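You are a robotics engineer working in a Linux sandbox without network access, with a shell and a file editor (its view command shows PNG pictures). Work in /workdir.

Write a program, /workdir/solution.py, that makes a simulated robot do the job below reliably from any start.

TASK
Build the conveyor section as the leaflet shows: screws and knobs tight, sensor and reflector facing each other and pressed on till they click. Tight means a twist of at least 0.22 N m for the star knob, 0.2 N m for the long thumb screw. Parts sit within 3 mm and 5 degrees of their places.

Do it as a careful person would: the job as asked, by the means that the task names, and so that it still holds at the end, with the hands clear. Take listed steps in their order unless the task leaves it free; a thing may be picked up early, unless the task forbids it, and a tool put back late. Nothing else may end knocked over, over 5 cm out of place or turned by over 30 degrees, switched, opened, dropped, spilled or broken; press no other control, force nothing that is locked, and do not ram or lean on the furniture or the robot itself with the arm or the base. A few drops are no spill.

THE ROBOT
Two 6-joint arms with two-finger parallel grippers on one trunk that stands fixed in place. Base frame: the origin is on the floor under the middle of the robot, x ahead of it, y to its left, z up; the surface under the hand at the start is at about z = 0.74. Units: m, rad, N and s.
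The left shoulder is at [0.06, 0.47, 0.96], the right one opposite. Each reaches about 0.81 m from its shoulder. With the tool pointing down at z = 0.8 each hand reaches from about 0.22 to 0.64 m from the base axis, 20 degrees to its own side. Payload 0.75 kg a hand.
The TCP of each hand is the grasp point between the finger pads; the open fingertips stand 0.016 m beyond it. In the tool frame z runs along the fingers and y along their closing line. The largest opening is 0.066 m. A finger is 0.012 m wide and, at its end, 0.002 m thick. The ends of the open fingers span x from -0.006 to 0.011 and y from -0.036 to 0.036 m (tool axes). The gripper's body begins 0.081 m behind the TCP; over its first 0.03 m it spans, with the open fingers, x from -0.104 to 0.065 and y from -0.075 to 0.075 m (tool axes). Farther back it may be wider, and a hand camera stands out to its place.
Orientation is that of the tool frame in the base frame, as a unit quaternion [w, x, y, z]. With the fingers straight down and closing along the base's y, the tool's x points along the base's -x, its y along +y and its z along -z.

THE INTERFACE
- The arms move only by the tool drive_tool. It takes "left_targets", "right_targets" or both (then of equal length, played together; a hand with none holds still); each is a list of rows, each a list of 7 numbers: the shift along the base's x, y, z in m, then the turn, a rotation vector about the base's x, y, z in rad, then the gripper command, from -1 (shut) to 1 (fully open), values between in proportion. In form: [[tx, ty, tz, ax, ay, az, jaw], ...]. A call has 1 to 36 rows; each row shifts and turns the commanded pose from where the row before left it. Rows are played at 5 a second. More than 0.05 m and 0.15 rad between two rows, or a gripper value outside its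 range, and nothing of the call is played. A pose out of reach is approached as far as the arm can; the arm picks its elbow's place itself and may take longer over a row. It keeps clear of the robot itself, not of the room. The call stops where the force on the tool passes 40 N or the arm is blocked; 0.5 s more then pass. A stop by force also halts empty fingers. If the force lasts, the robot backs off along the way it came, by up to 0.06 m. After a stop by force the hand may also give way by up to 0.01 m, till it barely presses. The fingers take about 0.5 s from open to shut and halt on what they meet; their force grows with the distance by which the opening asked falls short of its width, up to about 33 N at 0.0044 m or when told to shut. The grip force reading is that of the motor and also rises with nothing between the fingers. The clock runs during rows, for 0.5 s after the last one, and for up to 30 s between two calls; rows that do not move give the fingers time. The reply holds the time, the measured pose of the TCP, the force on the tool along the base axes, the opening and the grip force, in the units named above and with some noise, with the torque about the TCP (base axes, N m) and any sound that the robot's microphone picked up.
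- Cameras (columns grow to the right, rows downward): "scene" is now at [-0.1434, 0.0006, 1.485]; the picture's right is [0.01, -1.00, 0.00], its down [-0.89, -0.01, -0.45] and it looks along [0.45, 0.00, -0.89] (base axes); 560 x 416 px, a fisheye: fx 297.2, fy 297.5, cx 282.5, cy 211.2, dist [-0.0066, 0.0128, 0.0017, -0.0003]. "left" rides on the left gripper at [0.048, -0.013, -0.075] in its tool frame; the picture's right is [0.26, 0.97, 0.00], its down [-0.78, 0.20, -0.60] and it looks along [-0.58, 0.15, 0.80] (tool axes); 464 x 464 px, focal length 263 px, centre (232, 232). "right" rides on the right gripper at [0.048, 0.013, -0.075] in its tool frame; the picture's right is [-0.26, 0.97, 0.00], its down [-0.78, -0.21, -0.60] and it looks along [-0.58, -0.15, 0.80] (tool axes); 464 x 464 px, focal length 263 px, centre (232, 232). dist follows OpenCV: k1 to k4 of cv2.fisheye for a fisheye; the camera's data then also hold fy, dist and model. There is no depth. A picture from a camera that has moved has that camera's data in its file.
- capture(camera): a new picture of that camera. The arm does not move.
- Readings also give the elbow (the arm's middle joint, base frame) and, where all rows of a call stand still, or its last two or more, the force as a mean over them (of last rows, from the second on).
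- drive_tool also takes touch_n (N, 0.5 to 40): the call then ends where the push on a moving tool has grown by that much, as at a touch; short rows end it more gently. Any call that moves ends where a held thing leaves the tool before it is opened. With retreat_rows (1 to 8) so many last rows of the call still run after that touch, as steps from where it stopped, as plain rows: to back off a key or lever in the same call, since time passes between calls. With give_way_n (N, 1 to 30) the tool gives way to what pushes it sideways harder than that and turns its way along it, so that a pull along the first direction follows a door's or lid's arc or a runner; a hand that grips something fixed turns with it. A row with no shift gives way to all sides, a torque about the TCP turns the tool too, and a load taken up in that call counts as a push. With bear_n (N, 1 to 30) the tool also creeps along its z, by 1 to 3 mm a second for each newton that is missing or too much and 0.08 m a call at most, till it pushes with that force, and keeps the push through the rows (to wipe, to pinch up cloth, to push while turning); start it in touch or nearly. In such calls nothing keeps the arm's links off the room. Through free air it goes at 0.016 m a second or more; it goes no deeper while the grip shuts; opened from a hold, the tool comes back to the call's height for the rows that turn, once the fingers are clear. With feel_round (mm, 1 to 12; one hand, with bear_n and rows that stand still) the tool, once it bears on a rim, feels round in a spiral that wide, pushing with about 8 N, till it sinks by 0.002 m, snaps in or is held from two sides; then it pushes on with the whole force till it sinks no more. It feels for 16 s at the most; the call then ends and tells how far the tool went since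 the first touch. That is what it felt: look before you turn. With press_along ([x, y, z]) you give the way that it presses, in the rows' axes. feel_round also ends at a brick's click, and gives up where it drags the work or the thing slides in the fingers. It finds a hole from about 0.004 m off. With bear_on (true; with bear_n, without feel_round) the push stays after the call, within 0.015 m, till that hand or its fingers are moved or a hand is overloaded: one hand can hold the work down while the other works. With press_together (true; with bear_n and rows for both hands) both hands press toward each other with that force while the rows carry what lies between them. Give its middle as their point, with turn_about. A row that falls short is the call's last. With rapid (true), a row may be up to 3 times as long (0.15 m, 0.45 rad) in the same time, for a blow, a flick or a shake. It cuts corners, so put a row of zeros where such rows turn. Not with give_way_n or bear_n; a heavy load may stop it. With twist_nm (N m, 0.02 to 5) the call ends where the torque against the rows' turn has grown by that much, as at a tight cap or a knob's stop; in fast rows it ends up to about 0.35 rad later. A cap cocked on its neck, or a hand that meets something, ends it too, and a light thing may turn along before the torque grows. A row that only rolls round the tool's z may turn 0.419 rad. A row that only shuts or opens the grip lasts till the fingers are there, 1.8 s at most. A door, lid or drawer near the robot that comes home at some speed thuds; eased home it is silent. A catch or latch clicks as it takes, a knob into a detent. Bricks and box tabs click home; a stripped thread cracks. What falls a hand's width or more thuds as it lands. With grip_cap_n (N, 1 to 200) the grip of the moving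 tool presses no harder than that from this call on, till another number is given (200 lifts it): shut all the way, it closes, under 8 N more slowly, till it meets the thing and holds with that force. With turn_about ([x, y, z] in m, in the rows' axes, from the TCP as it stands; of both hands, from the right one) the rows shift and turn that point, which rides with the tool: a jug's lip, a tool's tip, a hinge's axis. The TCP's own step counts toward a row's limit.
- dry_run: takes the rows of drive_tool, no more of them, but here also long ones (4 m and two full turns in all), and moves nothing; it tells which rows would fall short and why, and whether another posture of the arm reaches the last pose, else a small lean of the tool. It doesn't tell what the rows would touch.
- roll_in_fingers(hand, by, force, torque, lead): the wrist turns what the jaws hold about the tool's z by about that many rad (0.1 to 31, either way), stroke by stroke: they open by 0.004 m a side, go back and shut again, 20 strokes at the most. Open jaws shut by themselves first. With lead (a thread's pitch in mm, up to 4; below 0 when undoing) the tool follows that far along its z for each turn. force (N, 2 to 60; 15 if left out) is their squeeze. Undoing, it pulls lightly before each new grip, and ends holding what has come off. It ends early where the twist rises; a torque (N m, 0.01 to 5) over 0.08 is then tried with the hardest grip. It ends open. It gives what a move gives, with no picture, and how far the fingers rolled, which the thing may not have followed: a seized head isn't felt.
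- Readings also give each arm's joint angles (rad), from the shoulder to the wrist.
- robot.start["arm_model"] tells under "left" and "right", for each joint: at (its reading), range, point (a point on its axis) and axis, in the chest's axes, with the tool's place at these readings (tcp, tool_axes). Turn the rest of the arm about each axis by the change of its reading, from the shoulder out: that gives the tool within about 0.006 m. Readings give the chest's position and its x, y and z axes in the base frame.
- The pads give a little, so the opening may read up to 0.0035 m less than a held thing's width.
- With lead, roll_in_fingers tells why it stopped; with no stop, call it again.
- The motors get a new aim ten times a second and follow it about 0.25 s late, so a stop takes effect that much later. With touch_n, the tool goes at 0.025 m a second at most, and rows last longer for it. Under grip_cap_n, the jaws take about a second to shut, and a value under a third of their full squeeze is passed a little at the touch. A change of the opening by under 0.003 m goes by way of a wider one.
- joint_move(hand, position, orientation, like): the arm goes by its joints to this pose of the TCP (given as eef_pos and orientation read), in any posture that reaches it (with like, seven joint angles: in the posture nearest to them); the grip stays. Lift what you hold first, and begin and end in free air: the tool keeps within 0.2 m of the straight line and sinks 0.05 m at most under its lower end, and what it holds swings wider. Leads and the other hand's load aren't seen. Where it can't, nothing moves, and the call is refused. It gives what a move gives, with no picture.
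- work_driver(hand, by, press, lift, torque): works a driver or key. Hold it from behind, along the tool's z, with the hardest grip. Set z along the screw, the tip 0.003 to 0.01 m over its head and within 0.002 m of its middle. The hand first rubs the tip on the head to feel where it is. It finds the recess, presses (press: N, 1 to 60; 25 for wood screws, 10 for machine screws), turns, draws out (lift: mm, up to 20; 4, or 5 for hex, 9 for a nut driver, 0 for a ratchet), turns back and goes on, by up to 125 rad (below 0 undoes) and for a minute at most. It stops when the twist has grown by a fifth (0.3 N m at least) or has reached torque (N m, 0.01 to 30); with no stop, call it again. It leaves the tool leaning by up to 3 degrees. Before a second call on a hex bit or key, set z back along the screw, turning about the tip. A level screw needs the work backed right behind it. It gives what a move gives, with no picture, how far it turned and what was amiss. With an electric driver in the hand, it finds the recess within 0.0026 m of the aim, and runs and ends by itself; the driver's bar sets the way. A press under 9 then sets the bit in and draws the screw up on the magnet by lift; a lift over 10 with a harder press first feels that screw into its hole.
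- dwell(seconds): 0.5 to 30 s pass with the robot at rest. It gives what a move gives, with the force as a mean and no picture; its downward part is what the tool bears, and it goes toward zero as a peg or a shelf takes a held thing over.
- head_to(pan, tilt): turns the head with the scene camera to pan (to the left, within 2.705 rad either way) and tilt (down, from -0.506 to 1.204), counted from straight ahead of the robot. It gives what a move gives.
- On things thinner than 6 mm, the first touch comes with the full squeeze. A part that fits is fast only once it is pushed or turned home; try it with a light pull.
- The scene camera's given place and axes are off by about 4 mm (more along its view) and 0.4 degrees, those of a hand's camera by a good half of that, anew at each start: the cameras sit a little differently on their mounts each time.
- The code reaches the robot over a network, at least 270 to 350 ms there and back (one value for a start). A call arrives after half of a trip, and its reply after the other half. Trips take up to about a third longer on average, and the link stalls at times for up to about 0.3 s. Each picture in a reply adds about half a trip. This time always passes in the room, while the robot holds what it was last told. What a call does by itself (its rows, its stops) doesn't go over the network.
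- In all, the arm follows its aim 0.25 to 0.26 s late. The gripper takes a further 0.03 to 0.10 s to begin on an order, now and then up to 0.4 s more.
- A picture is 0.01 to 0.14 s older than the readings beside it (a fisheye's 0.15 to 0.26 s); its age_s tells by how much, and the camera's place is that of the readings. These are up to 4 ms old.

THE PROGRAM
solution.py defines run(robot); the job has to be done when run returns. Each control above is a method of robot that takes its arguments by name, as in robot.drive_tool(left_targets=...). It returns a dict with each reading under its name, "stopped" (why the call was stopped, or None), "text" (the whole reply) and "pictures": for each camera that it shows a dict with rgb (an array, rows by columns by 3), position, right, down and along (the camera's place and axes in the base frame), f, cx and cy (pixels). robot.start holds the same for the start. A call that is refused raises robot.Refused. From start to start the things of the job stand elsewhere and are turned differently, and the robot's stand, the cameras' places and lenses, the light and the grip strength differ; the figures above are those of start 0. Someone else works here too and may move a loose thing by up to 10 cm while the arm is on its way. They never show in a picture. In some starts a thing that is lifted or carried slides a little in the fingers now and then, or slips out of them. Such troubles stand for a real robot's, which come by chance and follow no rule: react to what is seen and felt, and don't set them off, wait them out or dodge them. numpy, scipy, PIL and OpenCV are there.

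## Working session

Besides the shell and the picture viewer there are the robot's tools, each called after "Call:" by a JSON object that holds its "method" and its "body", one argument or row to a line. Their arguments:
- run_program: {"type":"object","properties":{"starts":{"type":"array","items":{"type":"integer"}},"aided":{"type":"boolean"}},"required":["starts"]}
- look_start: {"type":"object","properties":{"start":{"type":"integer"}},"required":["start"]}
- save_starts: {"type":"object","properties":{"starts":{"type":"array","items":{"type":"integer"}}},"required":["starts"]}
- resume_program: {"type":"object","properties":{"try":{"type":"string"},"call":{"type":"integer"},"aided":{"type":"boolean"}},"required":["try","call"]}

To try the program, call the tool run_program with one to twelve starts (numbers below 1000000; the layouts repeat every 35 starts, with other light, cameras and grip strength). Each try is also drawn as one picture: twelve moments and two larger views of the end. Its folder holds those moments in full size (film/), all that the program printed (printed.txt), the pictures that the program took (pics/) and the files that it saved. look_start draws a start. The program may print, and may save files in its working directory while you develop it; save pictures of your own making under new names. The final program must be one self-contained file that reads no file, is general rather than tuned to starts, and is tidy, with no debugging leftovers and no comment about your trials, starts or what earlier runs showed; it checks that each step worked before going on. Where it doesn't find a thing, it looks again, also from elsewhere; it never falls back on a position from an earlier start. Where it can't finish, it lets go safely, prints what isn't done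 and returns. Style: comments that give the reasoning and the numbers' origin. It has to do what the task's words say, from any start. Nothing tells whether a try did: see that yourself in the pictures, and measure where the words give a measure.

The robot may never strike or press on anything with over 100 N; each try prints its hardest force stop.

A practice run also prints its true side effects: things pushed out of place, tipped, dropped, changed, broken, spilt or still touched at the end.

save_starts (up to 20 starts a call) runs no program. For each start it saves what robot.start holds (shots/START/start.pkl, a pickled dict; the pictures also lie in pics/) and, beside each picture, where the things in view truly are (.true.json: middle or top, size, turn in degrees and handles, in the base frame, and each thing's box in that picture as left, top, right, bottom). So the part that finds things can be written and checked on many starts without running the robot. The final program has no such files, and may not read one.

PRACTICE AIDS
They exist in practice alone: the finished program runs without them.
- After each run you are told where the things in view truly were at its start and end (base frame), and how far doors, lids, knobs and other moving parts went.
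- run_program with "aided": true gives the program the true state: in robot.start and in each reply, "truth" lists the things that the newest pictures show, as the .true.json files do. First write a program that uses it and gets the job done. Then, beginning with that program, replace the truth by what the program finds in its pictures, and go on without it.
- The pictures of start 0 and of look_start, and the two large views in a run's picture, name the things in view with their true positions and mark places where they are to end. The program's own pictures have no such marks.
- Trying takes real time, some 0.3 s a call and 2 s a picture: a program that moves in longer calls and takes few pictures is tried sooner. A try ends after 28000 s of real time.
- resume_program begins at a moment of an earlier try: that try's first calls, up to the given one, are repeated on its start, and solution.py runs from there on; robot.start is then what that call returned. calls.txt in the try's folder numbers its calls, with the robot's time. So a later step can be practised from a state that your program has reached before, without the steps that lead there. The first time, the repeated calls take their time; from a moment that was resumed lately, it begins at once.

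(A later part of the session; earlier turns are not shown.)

```bash
cd /workdir; cat src/p4_overview.py src/p5_robot.py
```

```text
# ---------------------------------------------------------------- finding things in a wide view

CELL = 0.003
GRID = np.stack(np.meshgrid(np.arange(0.18, 0.95, CELL), np.arange(-0.81, 0.81, CELL), indexing="ij"), -1)


def blur(a, sigma):
    return cv2.GaussianBlur(a.astype(np.float32), (0, 0), sigma)


def grown(mask, cells):
    return cv2.dilate(mask.astype(np.uint8), cv2.getStructuringElement(cv2.MORPH_ELLIPSE, (2 * cells + 1,) * 2)) > 0


def ramp(value, low, high):
    return ((value - low) / (high - low)).clip(0, 1)


def level(points, height):
    """Points of the plan, at a height over the table."""
    return np.concatenate([points, np.full((*points.shape[:-1], 1), TABLE + height)], -1)


@lru_cache(maxsize=None)
def footprint(kind, yaw):
    """The cells under a lying part, in a window round its middle."""
    half = round(kind.shape.size / 2 / CELL) + 8
    if yaw:
        turn = cv2.getRotationMatrix2D((half, half), yaw / DEG, 1)
        return cv2.warpAffine(footprint(kind, 0).astype(np.float32), turn, (2 * half + 1,) * 2) > 0.5
    window = np.stack(np.meshgrid(*[np.arange(-half, half + 1) * CELL] * 2, indexing="ij"), -1)
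    back = inv(kind.lying(0, 0, 0))
    return kind.shape.hides(carry(back, level(window, 0).reshape(-1, 3)), carry(back, 99 * EZ), 0).reshape(2 * half + 1, -1)


def cells_under(solids):
    cells = np.zeros(GRID.shape[:2], bool)
    for shape, T in solids:
        for corners in shape.solids:
            outline = np.round((carry(T, corners)[:, :2] - GRID[0, 0]) / CELL).astype(np.int32)
            cv2.fillConvexPoly(cells.view(np.uint8), cv2.convexHull(outline[:, ::-1].copy()), 1)
    return cells


def overlap(image, mask):
    """The mean of an image under a mask, for every place of the mask."""
    return cv2.filter2D(image.astype(np.float32), -1, mask / mask.sum(), borderType=cv2.BORDER_CONSTANT)


class Overview:
    """What stands out from the bench in a picture. The bench's colour changes smoothly with light and
    sheen, so it is followed outward from its bluest-green patches for as long as no edge is met."""

    def __init__(self, view, bench=None):
        """bench: the cells of the bench's top, if they are known already."""
        self.view = view
        r, g, b = np.moveaxis(np.log(view.rgb.astype(np.float32) + 10), -1, 0)
        colour = blur(np.stack([(r + g + b) / 3, r - g, g - b], -1), 0.6)
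        soft = blur(colour, 0.9)
        slope = np.hypot(cv2.Sobel(soft, -1, 1, 0), cv2.Sobel(soft, -1, 0, 1)).max(2) / 8
        central = self.covered((np.abs(GRID - (0.55, 0)) < (0.22, 0.6)).all(2) if bench is None else bench) & (slope < 0.03)
        if central.sum() < 200:
            central = slope <= np.median(slope)
        teal = central & (colour[..., 1] < np.percentile(colour[central][:, 1], 20) + 0.15)
        teal &= np.abs(colour[..., 2] - np.median(colour[teal][:, 2])) < 0.12
        bare = teal = ~grown(~teal, 1)
        for _ in range(12):
            small = cv2.resize(np.dstack([colour * bare[..., None], bare]), None, fx=0.5, fy=0.5,
                               interpolation=cv2.INTER_AREA)
            small = blur(small, 1.8) + 0.02 * blur(small, 6) + 1e-4 * small.mean((0, 1))
            bright, red, yellow = np.moveaxis(colour - cv2.resize(small[..., :3] / small[..., 3:], r.shape[::-1]), -1, 0)
            # Grey parts differ from the bench by 0.25 to 0.4 in log red over green; shadows darken it by up to 0.5.
            odd = np.max([red / 0.22, bright / 0.4, -bright / 0.75, np.abs(yellow) / 0.25], 0).clip(0, 1)
            smooth = (odd < 0.4) & (slope < 0.04) & (view.blind == 0)
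            patches = cv2.connectedComponents(smooth.astype(np.uint8), connectivity=4)[1]
            bare = np.isin(patches, patches[teal]) & smooth
        self.bare = self.plan(bare | (odd < 0.4) & grown(bare, 2) & (bright > -0.2), 0) > 0.5
        self.odd = odd
        plain = odd * ramp(np.abs(yellow), 0.4, 0.25)
        warm = ramp(yellow, 0.1, 0.25)  # strong light washes the colours out, so these are lenient
        self.signs = {BASE: odd, LEAFLET: odd, ROLLER: plain, RAIL: plain * ramp(bright, -0.2, 0.4),
                      STOP: odd * (0.4 + 0.3 * warm + 0.3 * ramp(yellow, 0.4, 0.7)), BLOCK: odd * (0.55 + 0.45 * warm),
                      SENSOR: ramp(yellow, -0.08, -0.3), REFLECTOR: warm * ramp(red, 0.35, 0.7),
                      KNOB: plain * ramp(bright, 0.7, 0.2), SCREW: np.maximum(plain, ramp(bright, -0.3, -0.7))}
        if bench is None:
            hull = cv2.convexHull(np.argwhere(self.bare | (np.abs(GRID - (0.55, 0)) < 0.01).all(2))[:, ::-1].astype(np.int32))
            bench = ~grown(cv2.fillConvexPoly(np.zeros(self.bare.shape, np.uint8), hull, 1) == 0, 2)
        self.bench, self.on_bench = bench, self.covered(bench)
        self.open = view.blind == 0  # pixels that are not yet accounted for

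    def covered(self, cells):
        """The pixels that show these cells of the table."""
        pixels = self.view.pixels(level(GRID[cells], 0))
        mask = np.zeros(self.view.blind.shape, bool)
        mask[tuple(np.round(pixels[self.view.sees(pixels)]).astype(int).T[::-1])] = True
        return ~grown(~grown(mask, 4), 4)

    def plan(self, image, height):
        """An image of the picture's size, laid out on GRID at a height over the table."""
        pixels = self.view.pixels(level(GRID, height)).astype(np.float32)
        return cv2.remap(image.astype(np.float32), pixels, None, cv2.INTER_LINEAR)

    def silhouette(self, shape, T):
        mask = np.zeros(self.view.blind.shape, np.uint8)
        for corners in shape.solids:
            pixels = self.view.pixels(carry(T, corners)).clip(-2000, 2500)
            cv2.fillConvexPoly(mask, cv2.convexHull(np.round(pixels).astype(np.int32)), 1)
        return mask > 0

    def account_for(self, solids, margin=2):
        for shape, T in solids:
            self.open = self.open & ~grown(self.silhouette(shape, T), margin)

    def guesses(self, kind, keep, allowed):
        """The likeliest poses of a lying part: its colour fills its footprint, and the bench shows round it."""
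        height = carry(kind.lying(0, 0, 0), kind.shape.middle)[2] - TABLE + 0.006 * (kind is ROLLER)
        inside, around = (self.plan(a * self.open * self.on_bench, height) for a in (self.signs[kind], self.odd))
        best, yaws = np.zeros(inside.shape), np.zeros(inside.shape)
        for yaw in np.arange(0, math.pi, max(0.015 / kind.shape.size, 4 * DEG)) if kind.shape.size > 0.07 else [0]:
            body = footprint(kind, yaw)
            score = overlap(inside, body) * (1 - 0.7 * overlap(around, grown(body, 4 if kind is ROLLER else 6) & ~grown(body, 1)))
            yaws[score > best] = yaw
            best = np.maximum(best, score)
        best *= allowed
        while keep and best.max() > 0.12:
            k = np.unravel_index(np.argmax(best), best.shape)
            yield raised(kind.lying(*GRID[k], yaws[k]), 0.006 * (kind is ROLLER))
            best[np.linalg.norm((GRID - GRID[k]) @ rot(EZ * yaws[k])[:2, :2] / (0.02 + kind.shape.size / 6, 0.025), axis=2) < 1] = 0
            keep -= 1

    def blocked(self):
        """The cells beyond the bench or under something that is not accounted for. Shadows stand out less than that."""
        return grown(~grown(self.plan(self.odd * self.open, 0.004) < 0.85, 1), 1) | ~self.bench

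    def find_large(self, kind, x, turns):
        """The frame or the leaflet, by its edges alone, anywhere near the middle of the bench."""
        starts = search(self.view, kind.shape, kind.lying(x, 0.03, 0), 0.24, np.array(turns) * DEG, 8)
        fits = [fit(self.view, kind.shape, T, kind.freedom(0.02), reaches=(4, 2.5, 1.5, 1.5)) for T in starts]
        best = max(fits, key=lambda f: f.score * self.tint(kind, f.T), default=Fit(None))
        if kind is BASE and best.count:  # end for end it looks much the same, so that is always tried too
            turned = search(self.view, FRAME, best.T, 0.008, [math.pi], 3)
            fits = [best] + [fit(self.view, FRAME, T, kind.freedom(0.02), reaches=(4, 2.5, 1.5, 1.5)) for T in turned]
            best = max(fits, key=lambda f: f.score)
        return best

    def find(self, kind, keep, allowed):
        """Edge fits of a lying part round the likeliest places."""
        step = min(0.008 / kind.shape.size, 12 * DEG)
        if kind.shape.size < 0.1:
            span, turns = 0.3 * kind.shape.size, np.arange(0, 2 * math.pi / kind.turns, step)
        else:
            span, turns = 0.015, [k * step + half for k in range(-3, 4) for half in (0, math.pi)[:3 - kind.turns]]
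        for guess in self.guesses(kind, keep, allowed):
            yield max((fit(self.view, kind.shape, T, kind.freedom(span), reaches=(4, 2.5, 1.5, 1.5))
                       for rest in kind.rests(guess) for T in search(self.view, kind.shape, rest, span, turns, 4)),
                      key=lambda f: f.score, default=Fit(guess))

    def tint(self, kind, T):
        """How much of a part's silhouette has its colour and is not yet accounted for.
        A part may overhang the bench, but the floor there tells less."""
        mask = self.silhouette(kind.shape, T) & (self.view.blind == 0)
        return float((self.signs[kind] * self.open * (0.5 + 0.5 * self.on_bench))[mask].mean()) if mask.any() else 0.0

    def merit(self, kind, found):
        """How well a fit stands for a part that is seen whole: its edges match, it has the colour, and the bench
        shows beyond both its ends. (An outline also fits on a piece of something longer, but then that goes on.)"""
        mask = self.silhouette(kind.shape, found.T)
        if not found.count or self.view.sees(self.view.pixels(carry(found.T, kind.shape.skin))).mean() < 0.97:
            return 0.0
        unseen = self.view.blind > 0
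        ring = grown(mask, 6) & ~grown(mask, 2) & (self.open & self.on_bench | unseen)
        body = np.argwhere(mask)
        lengthwise = np.linalg.eigh(np.cov(body.T))[1][:, 1]
        along, odd = np.argwhere(ring) @ lengthwise, np.maximum(self.odd, unseen)[ring]
        ends = along < (body @ lengthwise).min() + 1, along > (body @ lengthwise).max() - 1
        return found.score * self.tint(kind, found.T) * (1 - max(odd[end].sum() / (end.sum() + 3) for end in ends))

# ---------------------------------------------------------------- the arms

OPEN = 0.066
PLANAR = [0, 1, 5]  # the parts of a nudge that keep a thing flat on the table
UNEXPLAINED = np.linalg.inv(spread(0.4, (0.25, 0.25, 0.1)))  # what is left of a frame sighting after calibration


class Trouble(Exception):
    """A step has failed; its caller tries again or reports it."""


def finger_lines(width):
    """The straight edges of both fingers in the tool frame, fitted to hand-camera pictures at six openings."""
    s = Shape(3)
    for m in (-1, 1):
        y = width / MM / 2 + 0.12
        s.path((8.3, m * y, 15.9), (-1.9, m * y, 15.9), (-25.3, m * (y + 6.4), -50))
        s.path((8.3, m * (y + 1), 15.9), (15.25, m * (y + 17.5), -20))
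    return s


def finger_solids(width):
    """Corner points (tool frame) of each finger's wedge and of the block that carries it."""
    wedge = [(8.3, 0, 15.9), (-1.9, 0, 15.9), (8.3, 1, 15.9), (-30, 7.7, -63), (21, 31, -50), (21, 5, -50), (-30, 40, -63)]
    block = [(x, y, z) for y in (6, 48) for x, z in ((20, -41), (28, -47), (33, -54), (33, -60), (20, -66), (-12, -70))]
    return [(np.array(corners) * MM + (0, width / 2, 0)) * (1, m, 1) for m in (-1, 1) for corners in (wedge, block)]


class Arm:
    """One arm. Its joints read a few degrees off, sag and stick; this class takes and gives true poses."""

    def __init__(self, rig, side):
        self.rig, self.side = rig, side
        self.offset = np.zeros(6)  # true joint angles less their readings
        m = SIGN[side]
        self.told_shoulder = np.array([0.06, 0.47 * m, 0.96])
        self.shoulder = self.told_shoulder.copy()  # where it must be for the true joint angles to fit
        self.told_mount = at(47.7, -12.67 * m, -75.25, rot(EZ * (90 - 14.866 * m) * DEG) @ rot(EX * -36.664 * DEG))
        self.mount = self.told_mount  # the camera's true pose in the tool frame
        self.mount_score = 0.4
        self.aim = self.told_joints()  # the joint angles that the commanded pose stands for
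        self.jaw = 1.0
        self.thing = None  # the part that it holds
        self.held = self.gripped = None  # that part's pose in the tool frame: as last seen, and as first gripped
        self.origin = None  # where it was taken from
        self.grip_width = 0.0
        self.keenness = 0.6  # the score that a true fit reaches with this camera in this light
        self.trim = np.zeros((6, 2))  # per joint: corrections to the modelled sag and friction
        self.trim_spread = np.tile(np.diag([4e-3, 2e-3]) ** 2, (6, 1, 1))

    # -- what is read

    def reading(self, name):
        return np.array(self.rig.last[f"{self.side}_{name}"], float)

    def told_joints(self):
        """Joint readings, sharpened with the TCP reading, which has one more decimal."""
        m = -SIGN[self.side]
        q = self.reading("joint angles")[[0, 1, 3, 4, 5, 6]] * (m, 1, 1, m, 1, m)
        T, J = forward(self.told_shoulder, q)
        w, x, y, z = self.reading("orientation")
        told = pose(Rotation.from_quat([x, y, z, w]).as_matrix(), self.reading("eef_pos"))
        scale = np.repeat([1 / 5e-5, 1 / 6e-4], 3)
        A = np.vstack([J * scale[:, None], np.eye(6) / 4e-4])
        return q + np.linalg.lstsq(A, np.r_[gap(told, T) * scale, np.zeros(6)], rcond=None)[0]

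    def joints(self):
        return self.told_joints() + self.offset

    def tool(self):
        return forward(self.shoulder, self.joints())[0]

    def stretch(self, T):
        """Distance from shoulder to wrist; the straight arm has 0.606 m."""
        return norm(T[:3, 3] - HAND * T[:3, 2] - self.shoulder)

    def azimuth(self, point):
        return math.atan2(point[1] - self.shoulder[1], point[0] - self.shoulder[0])

    def width(self):
        return float(self.reading("gripper_width"))

    def look(self):
        view = View(self.rig.call("capture", camera=self.side)["pictures"][self.side])
        view.told_joints = inverse(self.told_shoulder, view.T @ inv(self.told_mount))
        view.side, view.width = self.side, self.width()
        self.place_view(view)
        for solid in finger_solids(view.width):
            corners = view.pixels(carry(view.tool, solid)).clip(-2000, 2500)
            cv2.fillConvexPoly(view.blind, cv2.convexHull(corners.astype(np.int32)), 1)
        view.blind = cv2.dilate(view.blind, np.ones((7, 7), np.uint8))
        return view

    def place_view(self, view):
        view.tool = forward(self.shoulder, view.told_joints + self.offset)[0]
        view.T = view.tool @ self.mount

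    def find_mount(self, view):
        """Finds how the camera sits on the hand from where the fingers appear in its picture."""
        lines, blind = finger_lines(view.width), view.blind
        view.blind, view.T = np.zeros_like(blind), self.told_mount
        grid = np.arange(-3, 3.1, 0.75) * MM
        slides = np.array([(x, y, z) for x in grid for y in grid for z in grid[::2] * 1.3])
        best = slides[np.argmax(view.agreement(lines.points + slides[:, None], lines.tangents))]
        eye = self.told_mount[:3, 3]
        lines.points = lines.points - eye  # so that the fit turns about the camera
        found = fit(view, lines, pose(p=eye + best), spread(1.7, 0.2), pose(p=eye), (5, 3, 2, 1.5, 1.0, 1.0))
        if found.score > self.mount_score:
            self.mount, self.mount_score = inv(found.T @ pose(p=-eye)) @ self.told_mount, found.score
        view.blind = blind
        self.place_view(view)

    # -- moving

    def lag(self, q, way):
        """How far the aim must lie beyond q for the joints to get there going this way (-1 to 1 each).
        Sag and friction are from slow to-and-fro moves at three reaches."""
        T = forward(self.shoulder, q)[0]
        out = norm((T[:3, 3] - 0.12 * T[:3, 2] - self.shoulder)[:2])
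        sag = np.array([0, -0.041 * out, -0.0085, 0, 0, 0])
        friction = np.array([0.002 + 0.007 * out, 0.029 * out, 0.0085, 0.0015, 0.001, 0.0035])
        return sag + self.trim[:, 0] + way * (friction + self.trim[:, 1])

    def learn_lag(self, before, way):
        """A Kalman step on the trims from where the joints came to rest in free air."""
        q = self.told_joints()
        way = np.where(np.abs(q - before) > 0.002, np.where(np.abs(way) == 1, way, np.sign(q - before)), way)
        surprise = self.aim - q - self.lag(q + self.offset, way)
        self.trim_spread += np.diag([0.7e-3, 0.2e-3]) ** 2
        for j in np.flatnonzero(np.abs(way) == 1):
            h = np.array([1, way[j]])
            gain = self.trim_spread[j] @ h / (h @ self.trim_spread[j] @ h + 0.003 ** 2)
            self.trim[j] += gain * np.clip(surprise[j], -0.02, 0.02)
            self.trim_spread[j] -= np.outer(gain, h @ self.trim_spread[j])

    def reset_aim(self):
        """Takes the load off the arm and makes the commanded pose known again, by a joint move to where it is."""
        q = self.joints()
        aim = q - self.offset + self.lag(q, 0)
        T = forward(self.told_shoulder, aim)[0]
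        x, y, z, w = Rotation.from_matrix(T[:3, :3]).as_quat()
        m = -SIGN[self.side]
        try:
            self.rig.call("joint_move", hand=self.side, position=T[:3, 3].tolist(), orientation=[w, x, y, z],
                          like=np.insert(aim * (m, 1, 1, m, 1, m), 2, 0).tolist())
            self.aim = aim
        except Trouble:  # close to the robot's own body only rows are allowed
            self.follow([q], free=False)

    def rows(self, path):
        """Rows that lead through these true joint angles, with sag and friction allowed for."""
        rows, last, way = [], self.joints(), np.zeros(6)
        for q in path:
            # A joint that need not move is aimed at the middle of its friction, where it stays put.
            moving = np.abs(q - last) > 0.0012
            way = np.where(moving, np.sign(q - last), way)
            last = np.where(moving, q, last)
            aim = q - self.offset + self.lag(q, way)
            step = gap(forward(self.told_shoulder, aim)[0], forward(self.told_shoulder, self.aim)[0])
            count = math.ceil(max(norm(step[:3]) / 0.049, norm(step[3:]) / 0.147, 1))
            rows += [[*(step / count).tolist(), self.jaw]] * count
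            self.aim = aim
        return rows, way

    def play(self, rows, **options):
        """Plays rows and tells why they were stopped, if they were."""
        for k in range(0, len(rows), 36):
            reply = self.rig.call("drive_tool", **{self.side + "_targets": rows[k:k + 36]}, **options)
            stopped = reply["stopped"] or ("out of reach" if "out of reach" in reply["text"] else None)
            if stopped:
                self.aim = self.told_joints()
                if self.thing and "left the tool" in stopped:
                    raise Trouble(f"the {self.thing.name} slipped out of the fingers")
                return stopped
        return None

    def follow(self, path, free=True, **options):
        before = self.told_joints()
        rows, way = self.rows(path)
        stopped = self.play(rows, **options)
        if free and not stopped:
            self.learn_lag(before, way)
        return stopped

    def line(self, start, goal, speed):
        """Joint angles along a straight line of the tool, easing in and out."""
        d = gap(goal, start)
        count = math.ceil(max(norm(d[:3]) / (speed * 0.2), norm(d[3:]) / 0.1, 1))
        return [inverse(self.shoulder, nudged(start, d * s)) for s in ease(count)]

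    def move(self, goal, speed=0.12, **options):
        return self.follow(self.line(self.tool(), goal, speed), **options)

    def settle(self, goal, within=0.8 * MM, tries=4):
        """Corrects a short way until the TCP reads close to the goal."""
        for _ in range(tries):
            error = gap(goal, self.tool())
            if norm(error[:3]) < within and norm(error[3:]) < 0.5 * DEG:
                break
            self.move(goal)

    def route(self, goal, height):
        """Joint angles that lead up to a height, across by the joints (so within their ranges), and down."""
        start = self.tool()
        over = [raised(T, max(height - T[2, 3], 0)) for T in (start, goal)]
        a, b = (inverse(self.shoulder, T) for T in over)
        count = math.ceil(max(norm(over[1][:3, 3] - over[0][:3, 3]) / 0.04, np.abs(b - a).max() / 0.125, 1))
        across = []
        for s in ease(count):
            q = a + (b - a) * s
            T = forward(self.shoulder, q)[0]
            short = over[0][2, 3] * (1 - s) + over[1][2, 3] * s - T[2, 3]
            across.append(inverse(self.shoulder, raised(T, short)) if short > 0 else q)
        up, down = (self.line(A, B, 0.15) if abs(A[2, 3] - B[2, 3]) > 0.003 else [] for A, B in ((start, over[0]), (over[1], goal)))
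        return up, across, down

    def set_jaws(self, width):
        """The opening that the fingers take during the next rows."""
        self.jaw = float(np.clip(2 * width / OPEN - 1, -1, 1))

    def grip(self, width):
        self.set_jaws(width)
        self.play([[0] * 6 + [self.jaw]])
        return self.width()

    def holds(self):
        """A grip that has gone slack is given a moment, to see whether the fingers close on the part again."""
        if self.thing and self.reading("finger_force") < 8:
            self.rig.call("dwell", seconds=1.0)
        return self.thing is not None and self.width() > self.grip_width - 0.005

    def roll(self, to, step=0.42, **options):
        """Turns the last joint alone to this angle."""
        turn = to - self.offset[5] - self.aim[5]
        count = max(1, math.ceil(abs(turn) / step))
        axis = forward(self.told_shoulder, self.aim)[0][:3, 2]
        self.aim = self.aim + np.eye(6)[5] * turn
        return self.play([[0, 0, 0, *(axis * turn / count).tolist(), self.jaw]] * count, rapid=step > 0.147, **options)

    def twist(self):
        """The torque against a forward roll, less the wrist's own friction (it reads 0.07 N m when turning freely)."""
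        return float(-self.reading("ft_torque") @ self.tool()[:3, 2]) - 0.07

    def bear_round(self, wanted):
        """Rolls on in small steps, until the wanted twist is borne or the grip slides. Gives the highest twist."""
        self.reset_aim()
        start, highest = self.joints()[5], 0.0
        for k in range(1, 9):
            self.roll(start + 0.03 * k, 0.12)
            highest = max(highest, self.twist())
            say("     bear %.3f %.2f" % (self.joints()[5] - start, self.twist()))
            if highest >= wanted:
                break
        return highest


def ease(count):
    """Shares of a move at the end of each row: full rows in the middle, shorter ones at both ends."""
    steps = np.ones(count) if count < 3 else np.r_[0.5, np.ones(count - 1), 0.4, 0.1]
    return np.cumsum(steps) / steps.sum()


class Rig:
    """Both arms, and a least-squares estimate of their errors from all sightings of the frame.
    Each arm has nine unknowns (six joint offsets and its shoulder's place); the frame has three
    for each spell in which it stood still."""

    def __init__(self, robot):
        self.robot, self.last = robot, robot.start
        self.arms = {side: Arm(self, side) for side in SIGN}
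        self.spells, self.sightings = [], []
        self.doubt = None
        self.heard = ""  # all sounds since this was last cleared

    def call(self, name, **arguments):
        try:
            reply = getattr(self.robot, name)(**arguments)
        except self.robot.Refused as refusal:
            raise Trouble(f"a move was refused ({refusal})") from None
        self.last = {**self.last, **reply}
        self.heard += f" {reply.get('heard') or ''}"
        return reply

    @property
    def frame(self):
        return self.spells[-1]["pose"]

    def frame_moved(self, shift, turn, to=None):
        """Begins a new spell: the frame is now within these deviations of the given pose, or of its last."""
        self.spells.append(dict(pose=self.frame if to is None else to, expected=to,
                                weight=np.diag(np.array([shift, shift, turn]) ** -2)))
        self.solve()

    def effects(self, arm, told_joints, spell):
        """The camera's pose, and how the unknowns nudge the frame as seen by it against its estimate."""
        tool, J = forward(arm.shoulder, told_joints + arm.offset)
        lever = np.eye(6)
        lever[:3, 3:] = np.cross(np.eye(3), self.spells[spell]["pose"][:3, 3] - tool[:3, 3]).T
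        H, k = np.zeros((6, 18 + 3 * len(self.spells))), 9 * (arm.side == "right")
        H[:, k:k + 9] = np.c_[lever @ J, np.eye(6, 3)]
        H[PLANAR, 18 + 3 * spell + np.arange(3)] = -1
        return tool @ arm.mount, H

    def frame_prior(self, view):
        H = self.effects(self.arms[view.side], view.told_joints, len(self.spells) - 1)[1]
        return np.linalg.inv(H @ self.doubt @ H.T + UNEXPLAINED)

    def absorb(self, view, found):
        weight = found.sureness @ np.linalg.inv(np.eye(6) + UNEXPLAINED @ found.sureness)
        self.sightings.append((self.arms[view.side], view.told_joints, len(self.spells) - 1,
                               inv(view.T) @ found.T, weight))
        self.solve()
        self.arms[view.side].place_view(view)

    def solve(self):
        unknowns = np.eye(18 + 3 * len(self.spells))
        for _ in range(4):
            terms = []  # (residual, its derivative by the unknowns, weight)
            for k, arm in zip((0, 9), self.arms.values()):
                # Seen in practice: the wrist joints read off by degrees, the others by under one,
                # and in front of the shoulder the TCP still lies within a few millimetres of its reading.
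                terms.append((arm.offset, unknowns[k:k + 6], np.diag((np.array([1, 0.6, 0.7, 3, 3, 3]) * DEG) ** -2)))
                ahead = pose(DOWN, (0.45, arm.told_shoulder[1], 0.8))
                T, J = forward(arm.shoulder, inverse(arm.told_shoulder, ahead) + arm.offset)
                terms.append((gap(T, ahead)[:3], np.c_[J[:3], np.eye(3)] @ unknowns[k:k + 9], np.eye(3) / 0.005 ** 2))
            for k, spell in enumerate(self.spells):
                H, expected = unknowns[18 + 3 * k:21 + 3 * k], spell["expected"]
                if expected is None:
                    H, expected = H - unknowns[15 + 3 * k:18 + 3 * k], self.spells[k - 1]["pose"]
                terms.append((gap(spell["pose"], expected)[PLANAR], H, spell["weight"]))
            for arm, told_joints, k, seen, weight in self.sightings:
                camera, H = self.effects(arm, told_joints, k)
                terms.append((gap(camera @ seen, self.spells[k]["pose"]), H, weight))
            self.doubt = np.linalg.inv(sum(H.T @ W @ H for _, H, W in terms))
            step = -self.doubt @ sum(H.T @ W @ r for r, H, W in terms)
            for k, arm in zip((0, 9), self.arms.values()):
                arm.offset, arm.shoulder = arm.offset + step[k:k + 6], arm.shoulder + step[k + 6:k + 9]
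            for spell, (x, y, turn) in zip(self.spells, step[18:].reshape(-1, 3)):
                spell["pose"] = nudged(spell["pose"], np.array([x, y, 0, 0, 0, turn]))
            if np.abs(step).max() < 2e-4:
                break
```

```bash
cd /workdir; cat src/p6_bench.py
```

```text
# ---------------------------------------------------------------- moving about and looking

SPARE = 0.012  # how much wider than a part the fingers come down
DECK = np.array([0.212, 0.833])  # front and top of the deck under the arms, with the berth that dry_run shows it is given


@lru_cache(maxsize=None)
def hand_points(width_mm):
    """Points on the fingers, and a coarser grid on the gripper's body and camera, in the tool frame."""
    fingers = []
    for m in (-1, 1):
        for z in np.arange(16, -64, -5.0):
            back = 16 - z
            for x, y in ((8.3 + 0.25 * back, 0), (8.3 + 0.2 * back, 1 + 0.46 * back),
                         (-2 - 0.36 * back, 0.1 * back), (-2 - 0.3 * back, 1 + 0.46 * back)):
                fingers.append((x, m * (width_mm / 2 + y), z))
        fingers += [(x, m * (width_mm / 2 + y), z) for y in (8, 20, 33, 46) for x, z in ((22, -43), (33, -56))]
    xs, ys = np.linspace(-104, 65, 13), np.linspace(-75, 75, 11)
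    body = [(x, y, z) for x in xs for y in ys for z in (-81, -110, -140)
            if z == -81 or x in xs[[0, -1]] or y in ys[[0, -1]]]
    body += [(x, y, -68) for x in (38, 52) for y in (-30, -15, 0, 15, 30)]
    body += [(x, y, z) for x in (-35, 35) for y in (-35, 35) for z in (-175, -215)]  # the wrist
    return np.array(fingers) * MM, np.array(body) * MM


def clearance(points, solids, least=0.02):
    """The least distance of the points from the table, the deck and the solids (shape, pose), up to a limit."""
    least = min(least, points[:, 2].min() - TABLE, np.linalg.norm((points[:, ::2] - DECK).clip(0), axis=1).min())
    for shape, T in solids:
        local = carry(inv(T), points)
        near = ((local > shape.bounds[0] - least) & (local < shape.bounds[1] + least)).all(1)
        if near.any():
            least = min(least, shape.distance(local[near]).min())
    return least


def hand_clearance(T, width, solids):
    """How far the hand at T stays from the solids; its body has to keep 6 mm more than its fingers."""
    fingers, body = hand_points(round(width / MM))
    return min(clearance(carry(T, fingers), solids), clearance(carry(T, body), solids, 0.026) - 0.006)


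def viewpoint(arm, point, distance, yaw=0.0, lean=0.0, tip=0.0):
    """A tool pose that shows the point above the fingers in the picture. The tool leans away
    from the shoulder at least by lean, and further if it cannot reach otherwise."""
    for lean in np.arange(lean, 60 * DEG, 3 * DEG):
        R = rot(EZ * arm.azimuth(point)) @ rot(EY * -lean) @ rot(EX * tip) @ rot(EZ * yaw) @ DOWN
        sight = unit([-0.27, 0.1 * SIGN[arm.side], 1])
        T = pose(R, point - R @ (sight * distance + arm.mount[:3, 3]))
        if arm.stretch(T) < 0.585:
            break
    return T


class Bench:
    """What is known of the things on the table, and the looking that keeps it true."""

    def __init__(self, rig):
        self.rig, self.arms, self.things = rig, list(rig.arms.values()), []
        self.busy = None  # the arm that is out over the table
        self.head_fix = np.eye(4)  # takes what the head's camera sees to where the hands find it
        self.top = None  # the cells of the bench's top

    def solids(self, without=None):
        for thing in self.things:
            if thing.seat is not None:
                thing.T = self.rig.frame @ thing.seat
        frame = [(FRAME, self.rig.frame)] if self.rig.spells else []
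        return frame + [(t.shape, t.T) for t in self.things if t is not without]

    def nearest_arm(self, point):
        return min(self.arms, key=lambda arm: norm(arm.shoulder - point) - 0.03 * (arm is self.busy))

    def go(self, arm, goal):
        """Takes the hand to a pose by the lowest way that clears everything, with what it holds."""
        solids = self.solids(arm.thing)
        points = np.vstack(hand_points(round(max(arm.width(), (arm.jaw + 1) / 2 * OPEN) / MM)))
        if arm.thing:
            points = np.vstack([points, carry(arm.held, arm.thing.shape.skin)])
        for height in np.arange(min(arm.tool()[2, 3], goal[2, 3]), 1.1, 0.012):
            up, across, down = arm.route(goal, height)
            first = up[-1] if up else arm.joints()
            # The rows cut corners and the arm trails them, so the middle of a long way needs more room than its ends.
            steps = [(a + b) / 2 for a, b in zip([first] + across, across)] + across
            poses = [forward(arm.shoulder, q)[0] for q in steps]
            room = [min(0.018, 0.002 + 0.3 * min(norm(T[:3, 3] - E[:3, 3]) for E in (arm.tool(), goal))) for T in poses]
            if all(clearance(carry(T, points), solids) > need for T, need in zip(poses, room)):
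                break
        else:
            raise Trouble(f"the {arm.side} arm found no clear way")
        stopped = arm.follow(up + across + down)
        if stopped:
            raise Trouble(f"the {arm.side} arm was stopped on its way ({stopped})")

    def park(self, arm):
        self.go(arm, pose(rot(EZ * 0.5 * SIGN[arm.side]) @ DOWN, (0.3, 0.6 * SIGN[arm.side], 1.0)))

    def use(self, arm):
        """Only one arm is out over the table at a time."""
        if self.busy not in (None, arm):
            self.park(self.busy)
        self.busy = arm

    def look(self, arm, without=None):
        view = arm.look()
        view.screens = self.solids(without)
        return view

    def look_at(self, kind, T, distance, arm=None, yaw=0.0):
        """A hand picture of a place. Long parts get to lie across the picture, where the fingers hide none of them."""
        centre = carry(T, kind.shape.middle)
        arm = arm or self.nearest_arm(centre)
        if kind in (RAIL, ROLLER, STOP):
            yaw += np.clip(wrap(2 * (heading(T) - arm.azimuth(centre)) + math.pi * (kind is not STOP)) / 2, -1.1, 1.1)
        self.use(arm)
        if not arm.thing:
            arm.set_jaws(OPEN)
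        self.go(arm, viewpoint(arm, centre, distance, yaw))
        return self.look(arm)

    def overview(self, pan=0.0, tilt=0.85):
        """The whole bench from the head, with the arms out of the way."""
        self.use(None)
        self.rig.call("head_to", pan=pan, tilt=tilt)
        self.rig.call("dwell", seconds=0.5)
        view = View(self.rig.call("capture", camera="scene")["pictures"]["scene"])
        view.T = self.head_fix @ view.T
        return Overview(view)

    # -- the frame

    def find_frame(self):
        """Finds the leaflet, which is in the way of the hands, and the frame."""
        for pan, tilt in ((0, 0.85), (0.25, 1.0), (-0.25, 0.7)):
            sight = self.overview(pan, tilt)
            leaflet = sight.find_large(LEAFLET, 0.77, range(-40, 41, 2))
            if leaflet.score > 0.5:  # true fits score over 0.6
                self.things = [t for t in self.things if t.kind is not LEAFLET] + [Thing(LEAFLET, leaflet.T)]
                sight.view.blind |= sight.silhouette(LEAFLET.shape, leaflet.T)
            frame = sight.find_large(BASE, 0.48, range(0, 360, 3))
            self.rig.note("scene frame", sight.view, frame, Thing(BASE, frame.T))
            if frame.score > 0.38:  # true fits score over 0.45, false ones about 0.3
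                self.rig.frame_moved(0.01, 0.02, flat(*frame.T[:2, 3], heading(frame.T)))
                return
        raise Trouble("the frame was not found")

    def sight_frame(self, view, least=None):
        """Finds the frame in a hand picture and feeds it to the filter. Gives its pose as seen, or None."""
        rig = self.rig
        prior = rig.frame_prior(view)
        deviation = np.sqrt(np.diag(np.linalg.inv(prior)))
        if deviation[3:5].max() > 0.7 * DEG:
            starts = search_aim(view, FRAME, rig.frame)
        elif deviation[:2].max() > 2.5 * MM:
            starts = search(view, FRAME, rig.frame, 2.5 * deviation[:2].max(), np.linspace(-2.5, 2.5, 9) * deviation[5])
        else:
            starts = [rig.frame]
        fits = [fit(view, FRAME, T, prior, rig.frame, (8, 6, 4, 3, 2, 1.5, 1.5)) for T in starts]
        found = max(fits, key=lambda f: f.score, default=Fit(None))
        rig.note("frame", view, found, None)
        view.frame_score = found.score
        if found.count < 40 and deviation[:2].max() < 2.5 * MM:  # it is all but hidden, and was seen a moment ago
            return rig.frame
        if found.count < 40 or found.score < (least or 0.65 * rig.arms[view.side].keenness):
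            return None
        seen = inv(view.T) @ found.T
        rig.absorb(view, found)
        return view.T @ seen

    def calibrate(self, arm):
        """Looks at the frame from several sides, which shows how far each joint reads off."""
        self.use(arm)
        scores = []
        for yaw, lean, tip, distance in ((0, 15, 0, 0.32), (-55, 25, 15, 0.27), (55, 5, -15, 0.27), (0, 0, 0, 0.22),
                                         (30, 25, 0, 0.3), (-30, 10, 0, 0.3), (0, 30, 0, 0.35)):
            self.go(arm, viewpoint(arm, carry(self.rig.frame, (0, 0, 0.04)), distance, yaw * DEG, lean * DEG, tip * DEG))
            view = self.look(arm)
            arm.find_mount(view)
            if self.sight_frame(view, 0.44) is not None:  # true fits score 0.48 to 0.85
                scores.append(view.frame_score)
            if len(scores) == 4:
                arm.keenness = np.mean(scores)
                return
        raise Trouble(f"the {arm.side} hand camera could not make out the frame")

    def check_frame(self):
        """Looks at the frame from above. If it is not where it was, it is sought close by, and then from the head."""
        for attempt in range(3):
            view = self.look_at(BASE, self.rig.frame, 0.26 + 0.03 * attempt, self.busy)
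            if self.sight_frame(view) is not None:
                return
            self.rig.frame_moved(0.015, 0.06)
            if self.sight_frame(view) is not None:
                return
            if attempt == 1:
                self.find_frame()
        raise Trouble("the frame could not be made out")

    # -- the loose parts

    def missing(self, kind):
        return STOCK[kind][0] - sum(t.kind is kind for t in self.things)

    def take_stock(self, view, strictness=1.2):
        """Notes the missing parts that a hand picture shows whole: the large ones first, and the best fits first."""
        sight = Overview(view, self.top)
        sight.account_for(view.screens)
        self.rig.note("stock", view, Fit(None), None)
        near = grown(self.top, 5) & (np.linalg.norm(level(GRID, 0) - view.T[:3, 3], axis=2) < 0.48)
        for large in (True, False):
            finds = [(kind, found) for kind in STOCK if self.missing(kind) and (kind.shape.size > 0.1) == large
                     for found in sight.find(kind, self.missing(kind) + 2, near)]
            while finds:
                merits = [sight.merit(kind, found) / STOCK[kind][1] * (self.missing(kind) > 0) for kind, found in finds]
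                kind, found = finds.pop(np.argmax(merits))
                say("   merit %.2f" % max(merits), kind.name, carry(found.T, kind.shape.middle)[:2], "score %.2f" % found.score)
                if max(merits) < strictness:
                    break
                self.things.append(Thing(kind, found.T))
                sight.account_for([(kind.shape, found.T)])
                view.screens = view.screens + [(kind.shape, found.T)]

    def seek(self, kinds):
        """Looks closely wherever the head sees something that might be a missing part. What is still missing
        is sought again from other sides, all over the bench, and less and less strictly."""
        for yaw, strictness in ((0.0, 1.5), (0.8, 1.2), (-0.8, 0.85)):
            if not any(self.missing(kind) for kind in kinds):
                break
            sight = self.overview()
            self.top = sight.bench
            reach = np.min([np.linalg.norm(GRID - arm.shoulder[:2], axis=2) for arm in self.arms], 0) < 0.8
            for kind in kinds:
                sight.account_for(self.solids())
                for guess in sight.guesses(kind, 2 * STOCK[kind][0] + 3, grown(self.top, 5) & reach):
                    sight.account_for(self.solids())
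                    if self.missing(kind) and sight.tint(kind, guess) > 0.15:
                        say("guess", kind.name, guess[:2, 3], "%.2f" % sight.tint(kind, guess))
                        self.take_stock(self.look_at(kind, guess, 0.22 + 0.45 * kind.shape.size, yaw=yaw), strictness)
            for y, x in product((-0.5, -0.3, -0.1, 0.1, 0.3, 0.5), (0.33, 0.48, 0.63)) if yaw > 0 else ():
                if any(self.missing(kind) for kind in kinds if kind is not BLOCK):
                    say("sweep", x, y, [k.name for k in kinds if self.missing(k)])
                    self.take_stock(self.look_at(KNOB, flat(x, y), 0.33), strictness)

    def locate(self, view, thing, span, turns):
        """Fits a lying part near where it is thought to be; tells whether it is there."""
        if thing.kind is ROLLER and thing.seat is not None:  # its slot tells more than its shiny sides
            seen = self.sight_frame(view)
            thing.T = (self.rig.frame if seen is None else seen) @ thing.seat
            fits = [fit(view, thing.shape, thing.T, spread(0.7, 0.3), reaches=(3, 2, 1.5, 1.5))]
        else:
            fits = [fit(view, thing.shape, T, thing.kind.freedom(span), reaches=(4, 3, 2, 1.5, 1.5))
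                    for rest in thing.kind.rests(thing.T) for T in search(view, thing.shape, rest, span, turns, 6)]
        found = max(fits, key=lambda f: f.score, default=Fit(None))
        self.rig.note(thing.name, view, found, thing)
        if found.score < 0.5 * self.rig.arms[view.side].keenness:
            return False
        thing.T = found.T
        if thing.seat is not None:
            thing.seat = inv(self.rig.frame) @ found.T
        return True

    def inspect(self, thing, arm=None):
        """Looks at a part from above, to learn just how it lies. If it is gone, looks round the place for it."""
        view = self.look_at(thing.kind, thing.T, 0.17 + 0.3 * thing.shape.size, arm)
        turns = np.arange(0, 360 / thing.kind.turns, 8) if thing.kind.turns != 2 else np.arange(-6, 7, 2)
        if not self.locate(view, thing, 0.012, turns * DEG):
            self.lose(thing)

    def lose(self, thing):
        self.things.remove(thing)
        self.take_stock(self.look_at(KNOB, flat(*thing.centre[:2]), 0.36))
        raise Trouble(f"the {thing.name} is no longer where it was")

    def blocked(self):
        """The cells that are off the bench or taken by things that are not known, such as the rollers' rack."""
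        sight = self.overview()
        sight.account_for(self.solids(), 3)
        return sight.blocked()

    def free_places(self, thing, kept_clear):
        """Poses in which a part would lie on free bench, each with a cost that is higher if it is cramped."""
        kind, places = thing.kind, []
        free = ~(self.blocked() | cells_under(self.solids(thing)) | kept_clear)
        for yaw in np.arange(0, 180, {RAIL: 10, KNOB: 180, STOP: 30}.get(kind, 45)) * DEG:
            fits, roomy = (overlap(free, grown(footprint(kind, yaw), cells))[::3, ::3] > 0.999 for cells in (5, 7))
            for half in (0, math.pi)[:1 + (kind.turns == 1)]:
                T = kind.lying(0, 0, yaw + half)
                places += [(0.1 * (not wide), shifted(T, (*point, 0))) for point, wide in zip(GRID[::3, ::3][fits], roomy[fits])]
        return places
```

```bash
cd /workdir; cat src/p7_hands.py
```

```text
# ---------------------------------------------------------------- picking and placing

# approach: the tool's pose in the frame of the part as it lies; opening: of the fingers as they come down.
Way = namedtuple("Way", "cost approach opening")
Plan = namedtuple("Plan", "cost arm grasp approach opening")
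Origin = namedtuple("Origin", "tool part on_frame")


def strain(arm, T):
    """How awkward a tool pose is for the arm, or None if it cannot take it."""
    reach = arm.stretch(T)
    if not 0.22 < reach < 0.598:
        return None
    q = inverse(arm.shoulder, T)
    if (q < JOINT_LOW + 0.15).any() or (q > JOINT_HIGH - 0.15).any() or abs(q[3]) > 1.9 or q[4] < 0.25:
        return None
    return (angle_between(T[:3, 2], -EZ) / 0.6) ** 2 + (max(reach - 0.57, 0) / 0.025) ** 2 + (q[5] / 4) ** 2


def easiest(arm, options, solids, limit=np.inf):
    """Of options (tool pose, opening, cost) the easiest that the hand can come down to, as (cost, index), or None."""
    ranked = []
    for k, (T, _, extra) in enumerate(options):
        low = strain(arm, T) if extra + (angle_between(T[:3, 2], -EZ) / 0.6) ** 2 < limit else None
        high = None if low is None else strain(arm, raised(T, 0.035))
        if high is not None:
            ranked.append((max(low, high) + extra, k))
    best = None
    for cost, k in sorted(ranked):
        if cost < limit:
            T, opening, _ = options[k]
            room = hand_clearance(T, opening, solids)
            if room > 1.5 * MM:
                room = min([room] + [hand_clearance(raised(T, up), opening, solids) for up in (0.012, 0.025, 0.04)])
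            cost += max(0.0, 1 - room / 0.005)
            if room > 1.5 * MM and cost < limit:
                limit, best = cost, (cost, k)
    return best


def approaches(kind, T, grasp):
    """The ways to come at a lying part for a grasp, as options for easiest(). Far out, or beside something,
    the hand may have to come askew; the closing fingers then swivel the part on the table."""
    if kind is ROLLER:
        T = righted(kind, T)
    axis, rolls = {ROLLER: (EX, range(-36, 37, 6)), SCREW: (EZ, range(-36, 37, 6)), RAIL: (EX, range(-24, 25, 12)),
                   KNOB: (EZ, range(0, 360, 24))}.get(kind, (EZ, [0]))
    pads, options = carry(T @ grasp.tool, PAD), []
    for roll, skew in product(rolls, grasp.skews):
        tool = T @ pose(rot(axis * roll * DEG)) @ grasp.tool
        if kind is RAIL:
            tool = shifted(tool, pads - carry(tool, PAD))
        tool = swivelled(tool, carry(tool, PAD), EZ * skew * DEG)
        for spare in (SPARE, 0.007):
            opening = min(grasp.width + spare + abs(skew) * 0.55 * MM, OPEN)
            tips = carry(tool, [(x, m * (opening / 2 + MM), 0.016) for x in (-0.002, 0.008) for m in (-1, 1)])
            lift = np.clip(TABLE + 0.003 - tips[:, 2].min(), 0, 0.003)  # a shallower grip keeps the tips off the table
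            cost = (abs(skew) + abs(roll) * (kind is RAIL)) / 10 + 0.7 * (spare < SPARE) + 200 * lift
            options.append((raised(tool, lift), opening, cost))
    return options


class Station:
    """A pose at which a part is to be taken up or put down, and the easiest ways for the hands to be there."""

    def __init__(self, kind, T, solids, taking):
        self.kind, self.T, self.taking, self.known = kind, T, taking, {}
        self.solids = solids + [(kind.shape, T)] * taking

    def way(self, arm, grasp, limit):
        tried, way = self.known.get((arm, id(grasp)), (0, None))
        if way is None and limit > tried and norm(self.T[:2, 3] - arm.shoulder[:2]) < 0.82:
            options = (approaches(self.kind, self.T, grasp) if self.taking else
                       [(G @ grasp.tool, grasp.width + SPARE, 0) for G in self.kind.alike(self.T)])
            if choice := easiest(arm, options, self.solids, limit):
                way = Way(choice[0], inv(self.T) @ options[choice[1]][0], options[choice[1]][1])
            self.known[arm, id(grasp)] = limit, way
        return way if way and way.cost < limit else None


class Hands(Bench):
    """The picking up, carrying and setting down of parts."""

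    def station(self, thing, T=None, taking=False):
        """Where a part now lies, to take it from, or else the given pose."""
        solids = self.solids(thing)
        return Station(thing.kind, thing.T if T is None else T, solids, taking or T is None)

    def plan(self, start, goal, upright=False, limit=20.0):
        """The easiest way to take a part from one station to another in one grip, or None."""
        best = None
        ends = sorted((start, goal), key=lambda s: -len(s.known))  # what is known already is asked first
        for arm, grasp in product(self.arms, start.kind.grasps):
            if (upright and grasp.lean) or max(norm(s.T[:2, 3] - arm.shoulder[:2]) for s in ends) > 0.82:
                continue
            one = ends[0].way(arm, grasp, limit - grasp.cost)
            other = one and ends[1].way(arm, grasp, limit - grasp.cost - one.cost)
            if other:
                limit = one.cost + other.cost + grasp.cost
                best = Plan(limit, arm, grasp, *(one if ends[0] is start else other)[1:])
        return best

    def pick(self, thing, plan):
        arm, grasp = plan.arm, plan.grasp
        self.use(arm)
        arm.set_jaws(plan.opening)
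        top = carry(thing.T, thing.shape.skin)[:, 2].max()
        rise = top + 0.008 - carry(thing.T @ plan.approach, hand_points(round(plan.opening / MM))[0])[:, 2].min()
        self.go(arm, raised(thing.T @ plan.approach, rise))
        if not self.locate(self.look(arm, thing), thing, 0.003, [0]):
            self.lose(thing)
        goal = thing.T @ plan.approach
        arm.settle(raised(goal, rise))
        if arm.move(goal, speed=0.05):
            raise Trouble(f"the fingers met something on the way down to the {thing.name}")
        arm.settle(goal, 1.5 * MM, 1)
        held = inv(arm.tool()) @ goal @ inv(grasp.tool)
        between_pads = carry(inv(arm.tool()) @ thing.T @ grasp.tool, PAD) * (1, 0, 1)  # they centre it
        held = shifted(held, between_pads - carry(held @ grasp.tool, PAD))
        reading = arm.grip(0)
        say("  grip %.1f of %.1f" % (reading / MM, grasp.width / MM), mmdeg(gap(arm.tool(), goal)))
        if abs(reading + 0.0015 - grasp.width) > 0.005:
            raise Trouble(f"the grip on the {thing.name} closed to {reading / MM:.0f} mm")
        arm.thing, arm.held, arm.gripped, arm.grip_width = thing, held, held, reading
        arm.origin = Origin(arm.tool(), thing.T, thing.seat is not None)
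        thing.seat = None
        arm.move(raised(arm.tool(), 0.02), speed=0.05)
        self.see_held(arm)

    def see_held(self, arm):
        """Measures how a part sits in the fingers. It stays centred between the pads, but can slide and swing."""
        thing = arm.thing
        view = self.look(arm, thing)
        if not arm.holds():
            raise Trouble(f"the {thing.name} slipped out of the fingers")
        axes, pads, expected = view.tool[:3, :3], carry(view.tool, PAD), view.tool @ arm.gripped
        lever = np.eye(6)
        lever[:3, 3:] = -np.cross(np.eye(3), expected[:3, 3] - pads).T
        tight, loose = (lever.T @ spread(shift, turn, axes) @ lever for shift, turn in
                        (((1, 0.5, 0.4), (0.3, 0.5, 1)), ((4, 0.5, 4), (0.3, 8, 1))))
        found = max((fit(view, thing.shape, T, tight, reaches=(10, 7, 5, 3, 2, 1.5, 1.5))
                     for T in spins(expected, EZ, range(0, 72, 9) if thing.kind is KNOB else [0])), key=lambda f: f.score)
        steps = np.arange(-10, 10.1, 1.25) * MM
        slides = np.array([axes @ (x, 0, z) for x in steps for z in steps])
        starts = []
        for swing in np.arange(-18, 18.1, 1.5) * DEG:
            T = swivelled(found.T, pads, axes[:, 1] * swing)
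            points, tangents = view.edges(thing.shape, T)
            if len(points) >= 12:
                some = slice(None, None, 1 + len(points) // 120)
                scores = view.agreement(points[some] + slides[:, None], tangents[some])
                starts.append((scores.max(), shifted(T, slides[np.argmax(scores)])))
        slid = max((fit(view, thing.shape, T, loose, reaches=(4, 3, 2, 1.5, 1.5))
                    for _, T in sorted(starts, key=lambda s: -s[0])[:4]), key=lambda f: f.score, default=Fit(None))
        thing.T = expected
        say("   slid? %.2f %.2f" % (found.score, slid.score), slid.count, slid.count and mmdeg(gap(inv(view.tool) @ slid.T, arm.gripped)))
        if slid.score > found.score + 0.12 and slid.count > 0.7 * found.count:
            found, arm.gripped = slid, inv(view.tool) @ slid.T
        self.rig.note("held " + thing.name, view, found, thing)
        if found.score > 0.4 * arm.keenness:
            thing.T = found.T
        arm.held = inv(view.tool) @ thing.T
        view.screens = view.screens + [(thing.shape, thing.T)]
        return view

    def best_goal(self, arm, goal):
        """Of the poses that come to the same as the goal, the one that is easiest for the held part."""
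        goals = arm.thing.kind.alike(goal)
        options = [(G @ inv(arm.held), arm.grip_width + SPARE, 0) for G in goals]
        choice = easiest(arm, options, self.solids(arm.thing)) or easiest(arm, options, [])
        if not choice:
            raise Trouble(f"the {arm.thing.name} cannot be brought there as it now sits in the fingers")
        return goals[choice[1]]

    def let_go(self, arm, back=0.04 * EZ):
        """Takes the load off the arm first, or it would spring as the fingers open."""
        arm.reset_aim()
        arm.grip(arm.grip_width + SPARE)
        arm.thing = None
        arm.move(shifted(arm.tool(), back), speed=0.06, free=False)
        arm.reset_aim()

    def set_down(self, arm, tool, goal, on_frame):
        """Lowers the held part, with the tool at about this pose, till it rests as it would at its goal."""
        thing = arm.thing
        self.go(arm, raised(tool, 0.015))
        self.see_held(arm)
        bottom, lowest = (carry(T, thing.shape.skin)[:, 2].min() for T in (goal, tool @ arm.held))
        tool = shifted(tool, np.r_[(carry(goal, thing.shape.middle) - carry(tool @ arm.held, thing.shape.middle))[:2], bottom - lowest])
        arm.settle(raised(tool, 0.006), 1.2 * MM, 2)
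        arm.move(raised(tool, -0.004), speed=0.03, free=False)
        say("  set down", mmdeg(gap(arm.tool() @ arm.held, goal)))
        thing.T = righted(thing.kind, shifted(goal, gap(arm.tool(), tool)[:3] * (1, 1, 0)))
        thing.seat = inv(self.rig.frame) @ thing.T if on_frame else None
        self.let_go(arm)

    def shift(self, thing, places, onward=None):
        """Moves a part to the first of these places (cost, pose) that it can be taken to, and from which
        onward() finds a plan. Tells whether there was one."""
        start, tried = self.station(thing), []
        for _, T in sorted(places, key=lambda p: p[0]):
            if len(tried) < 100 and all(norm(gap(T, other) * (1, 1, 1, 0.08, 0.08, 0.08)) > 0.03 for other in tried):
                tried.append(T)
                plan = self.plan(start, self.station(thing, T))
                if plan and (onward is None or onward(self.station(thing, T, taking=True))):
                    say("shift", thing.name, T[:3, 3], "%.0f" % (heading(T) / DEG), plan.arm.side, "%.2f" % plan.cost, len(tried))
                    self.pick(thing, plan)
                    goal = self.best_goal(plan.arm, T)
                    self.set_down(plan.arm, goal @ inv(plan.arm.held), goal, on_frame=T[2, 3] > TABLE + 0.03)
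                    return True
        return False

    def fetch(self, thing, seat, upright=False):
        """Gets a part into a hand that can bring it to its seat, if need be by way of places in between."""
        arm = None
        for hop in range(3):
            self.inspect(thing, arm)
            goal = self.station(thing, self.rig.frame @ seat)
            plan = self.plan(self.station(thing), goal, upright)
            if plan and (plan.cost < 6 or hop):
                break
            places = [(0, self.rig.frame @ rail.seat @ at(x, 0, 22)) for rail in self.things for x in (-128, -55, 55, 128)
                      if thing.kind is KNOB and rail.kind is RAIL and rail.seat is not None]
            places += self.free_places(thing, swept([self.rig.frame], 0.02))
            giver, taker = (self.nearest_arm(point) for point in (thing.centre, goal.T[:3, 3]))
            shared = [(cost + max(norm(T[:2, 3] - giver.shoulder[:2]), norm(T[:2, 3] - taker.shoulder[:2]) + 0.08 * upright, 0.42)
                       + 0.1 * norm(T[:2, 3] - goal.T[:2, 3]) + 9 * (upright and norm(T[:2, 3] - taker.shoulder[:2]) > 0.59), T)
                      for cost, T in places]
            easy = [(cost + abs(norm(T[:2, 3] - giver.shoulder[:2]) - 0.42), T) for cost, T in places]
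            if self.shift(thing, shared, lambda start: self.plan(start, goal, upright, plan.cost - 1.5 if plan else 12)):
                arm = taker
            elif plan or not self.shift(thing, easy):
                break
        if plan is None:
            raise Trouble(f"neither hand can bring the {thing.name} to its place")
        say("plan", thing.name, plan.arm.side, "%.2f" % plan.cost, plan.grasp.lean, "%.0f" % (plan.opening / MM))
        self.pick(thing, plan)
        return plan.arm

    def recover(self):
        """After a trouble: puts back what is still held, and gets the hand open and clear."""
        arm = self.busy
        if arm is None:
            return
        thing = arm.thing
        arm.reset_aim()
        if arm.holds():
            arm.move(raised(arm.tool(), 0.04), speed=0.06, free=False)
            arm.reset_aim()
            return self.set_down(arm, *arm.origin)
        fell, arm.thing = arm.tool(), None
        arm.grip_width = max(arm.width(), arm.grip_width)
        self.let_go(arm)
        if thing:
            self.things.remove(thing)
            self.take_stock(self.look_at(KNOB, flat(*fell[:2, 3]), 0.36))


def righted(kind, T):
    """The same pose of a round part, turned about its axis to the way it is taken to lie."""
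    if kind in (ROLLER, SCREW):
        return max(spins(T, EX if kind is ROLLER else EZ, range(0, 360, 2)), key=lambda S: S[2, :3] @ kind.rest[2, :3])
    return T


def swept(poses, margin):
    """The cells that the frame covers at any of these poses."""
    cells = np.zeros(GRID.shape[:2], bool)
    for T in poses:
        cells |= (np.abs((GRID - T[:2, 3]) @ T[:2, :2]) < FRAME.bounds[1][:2] + margin).all(2)
    return cells
```

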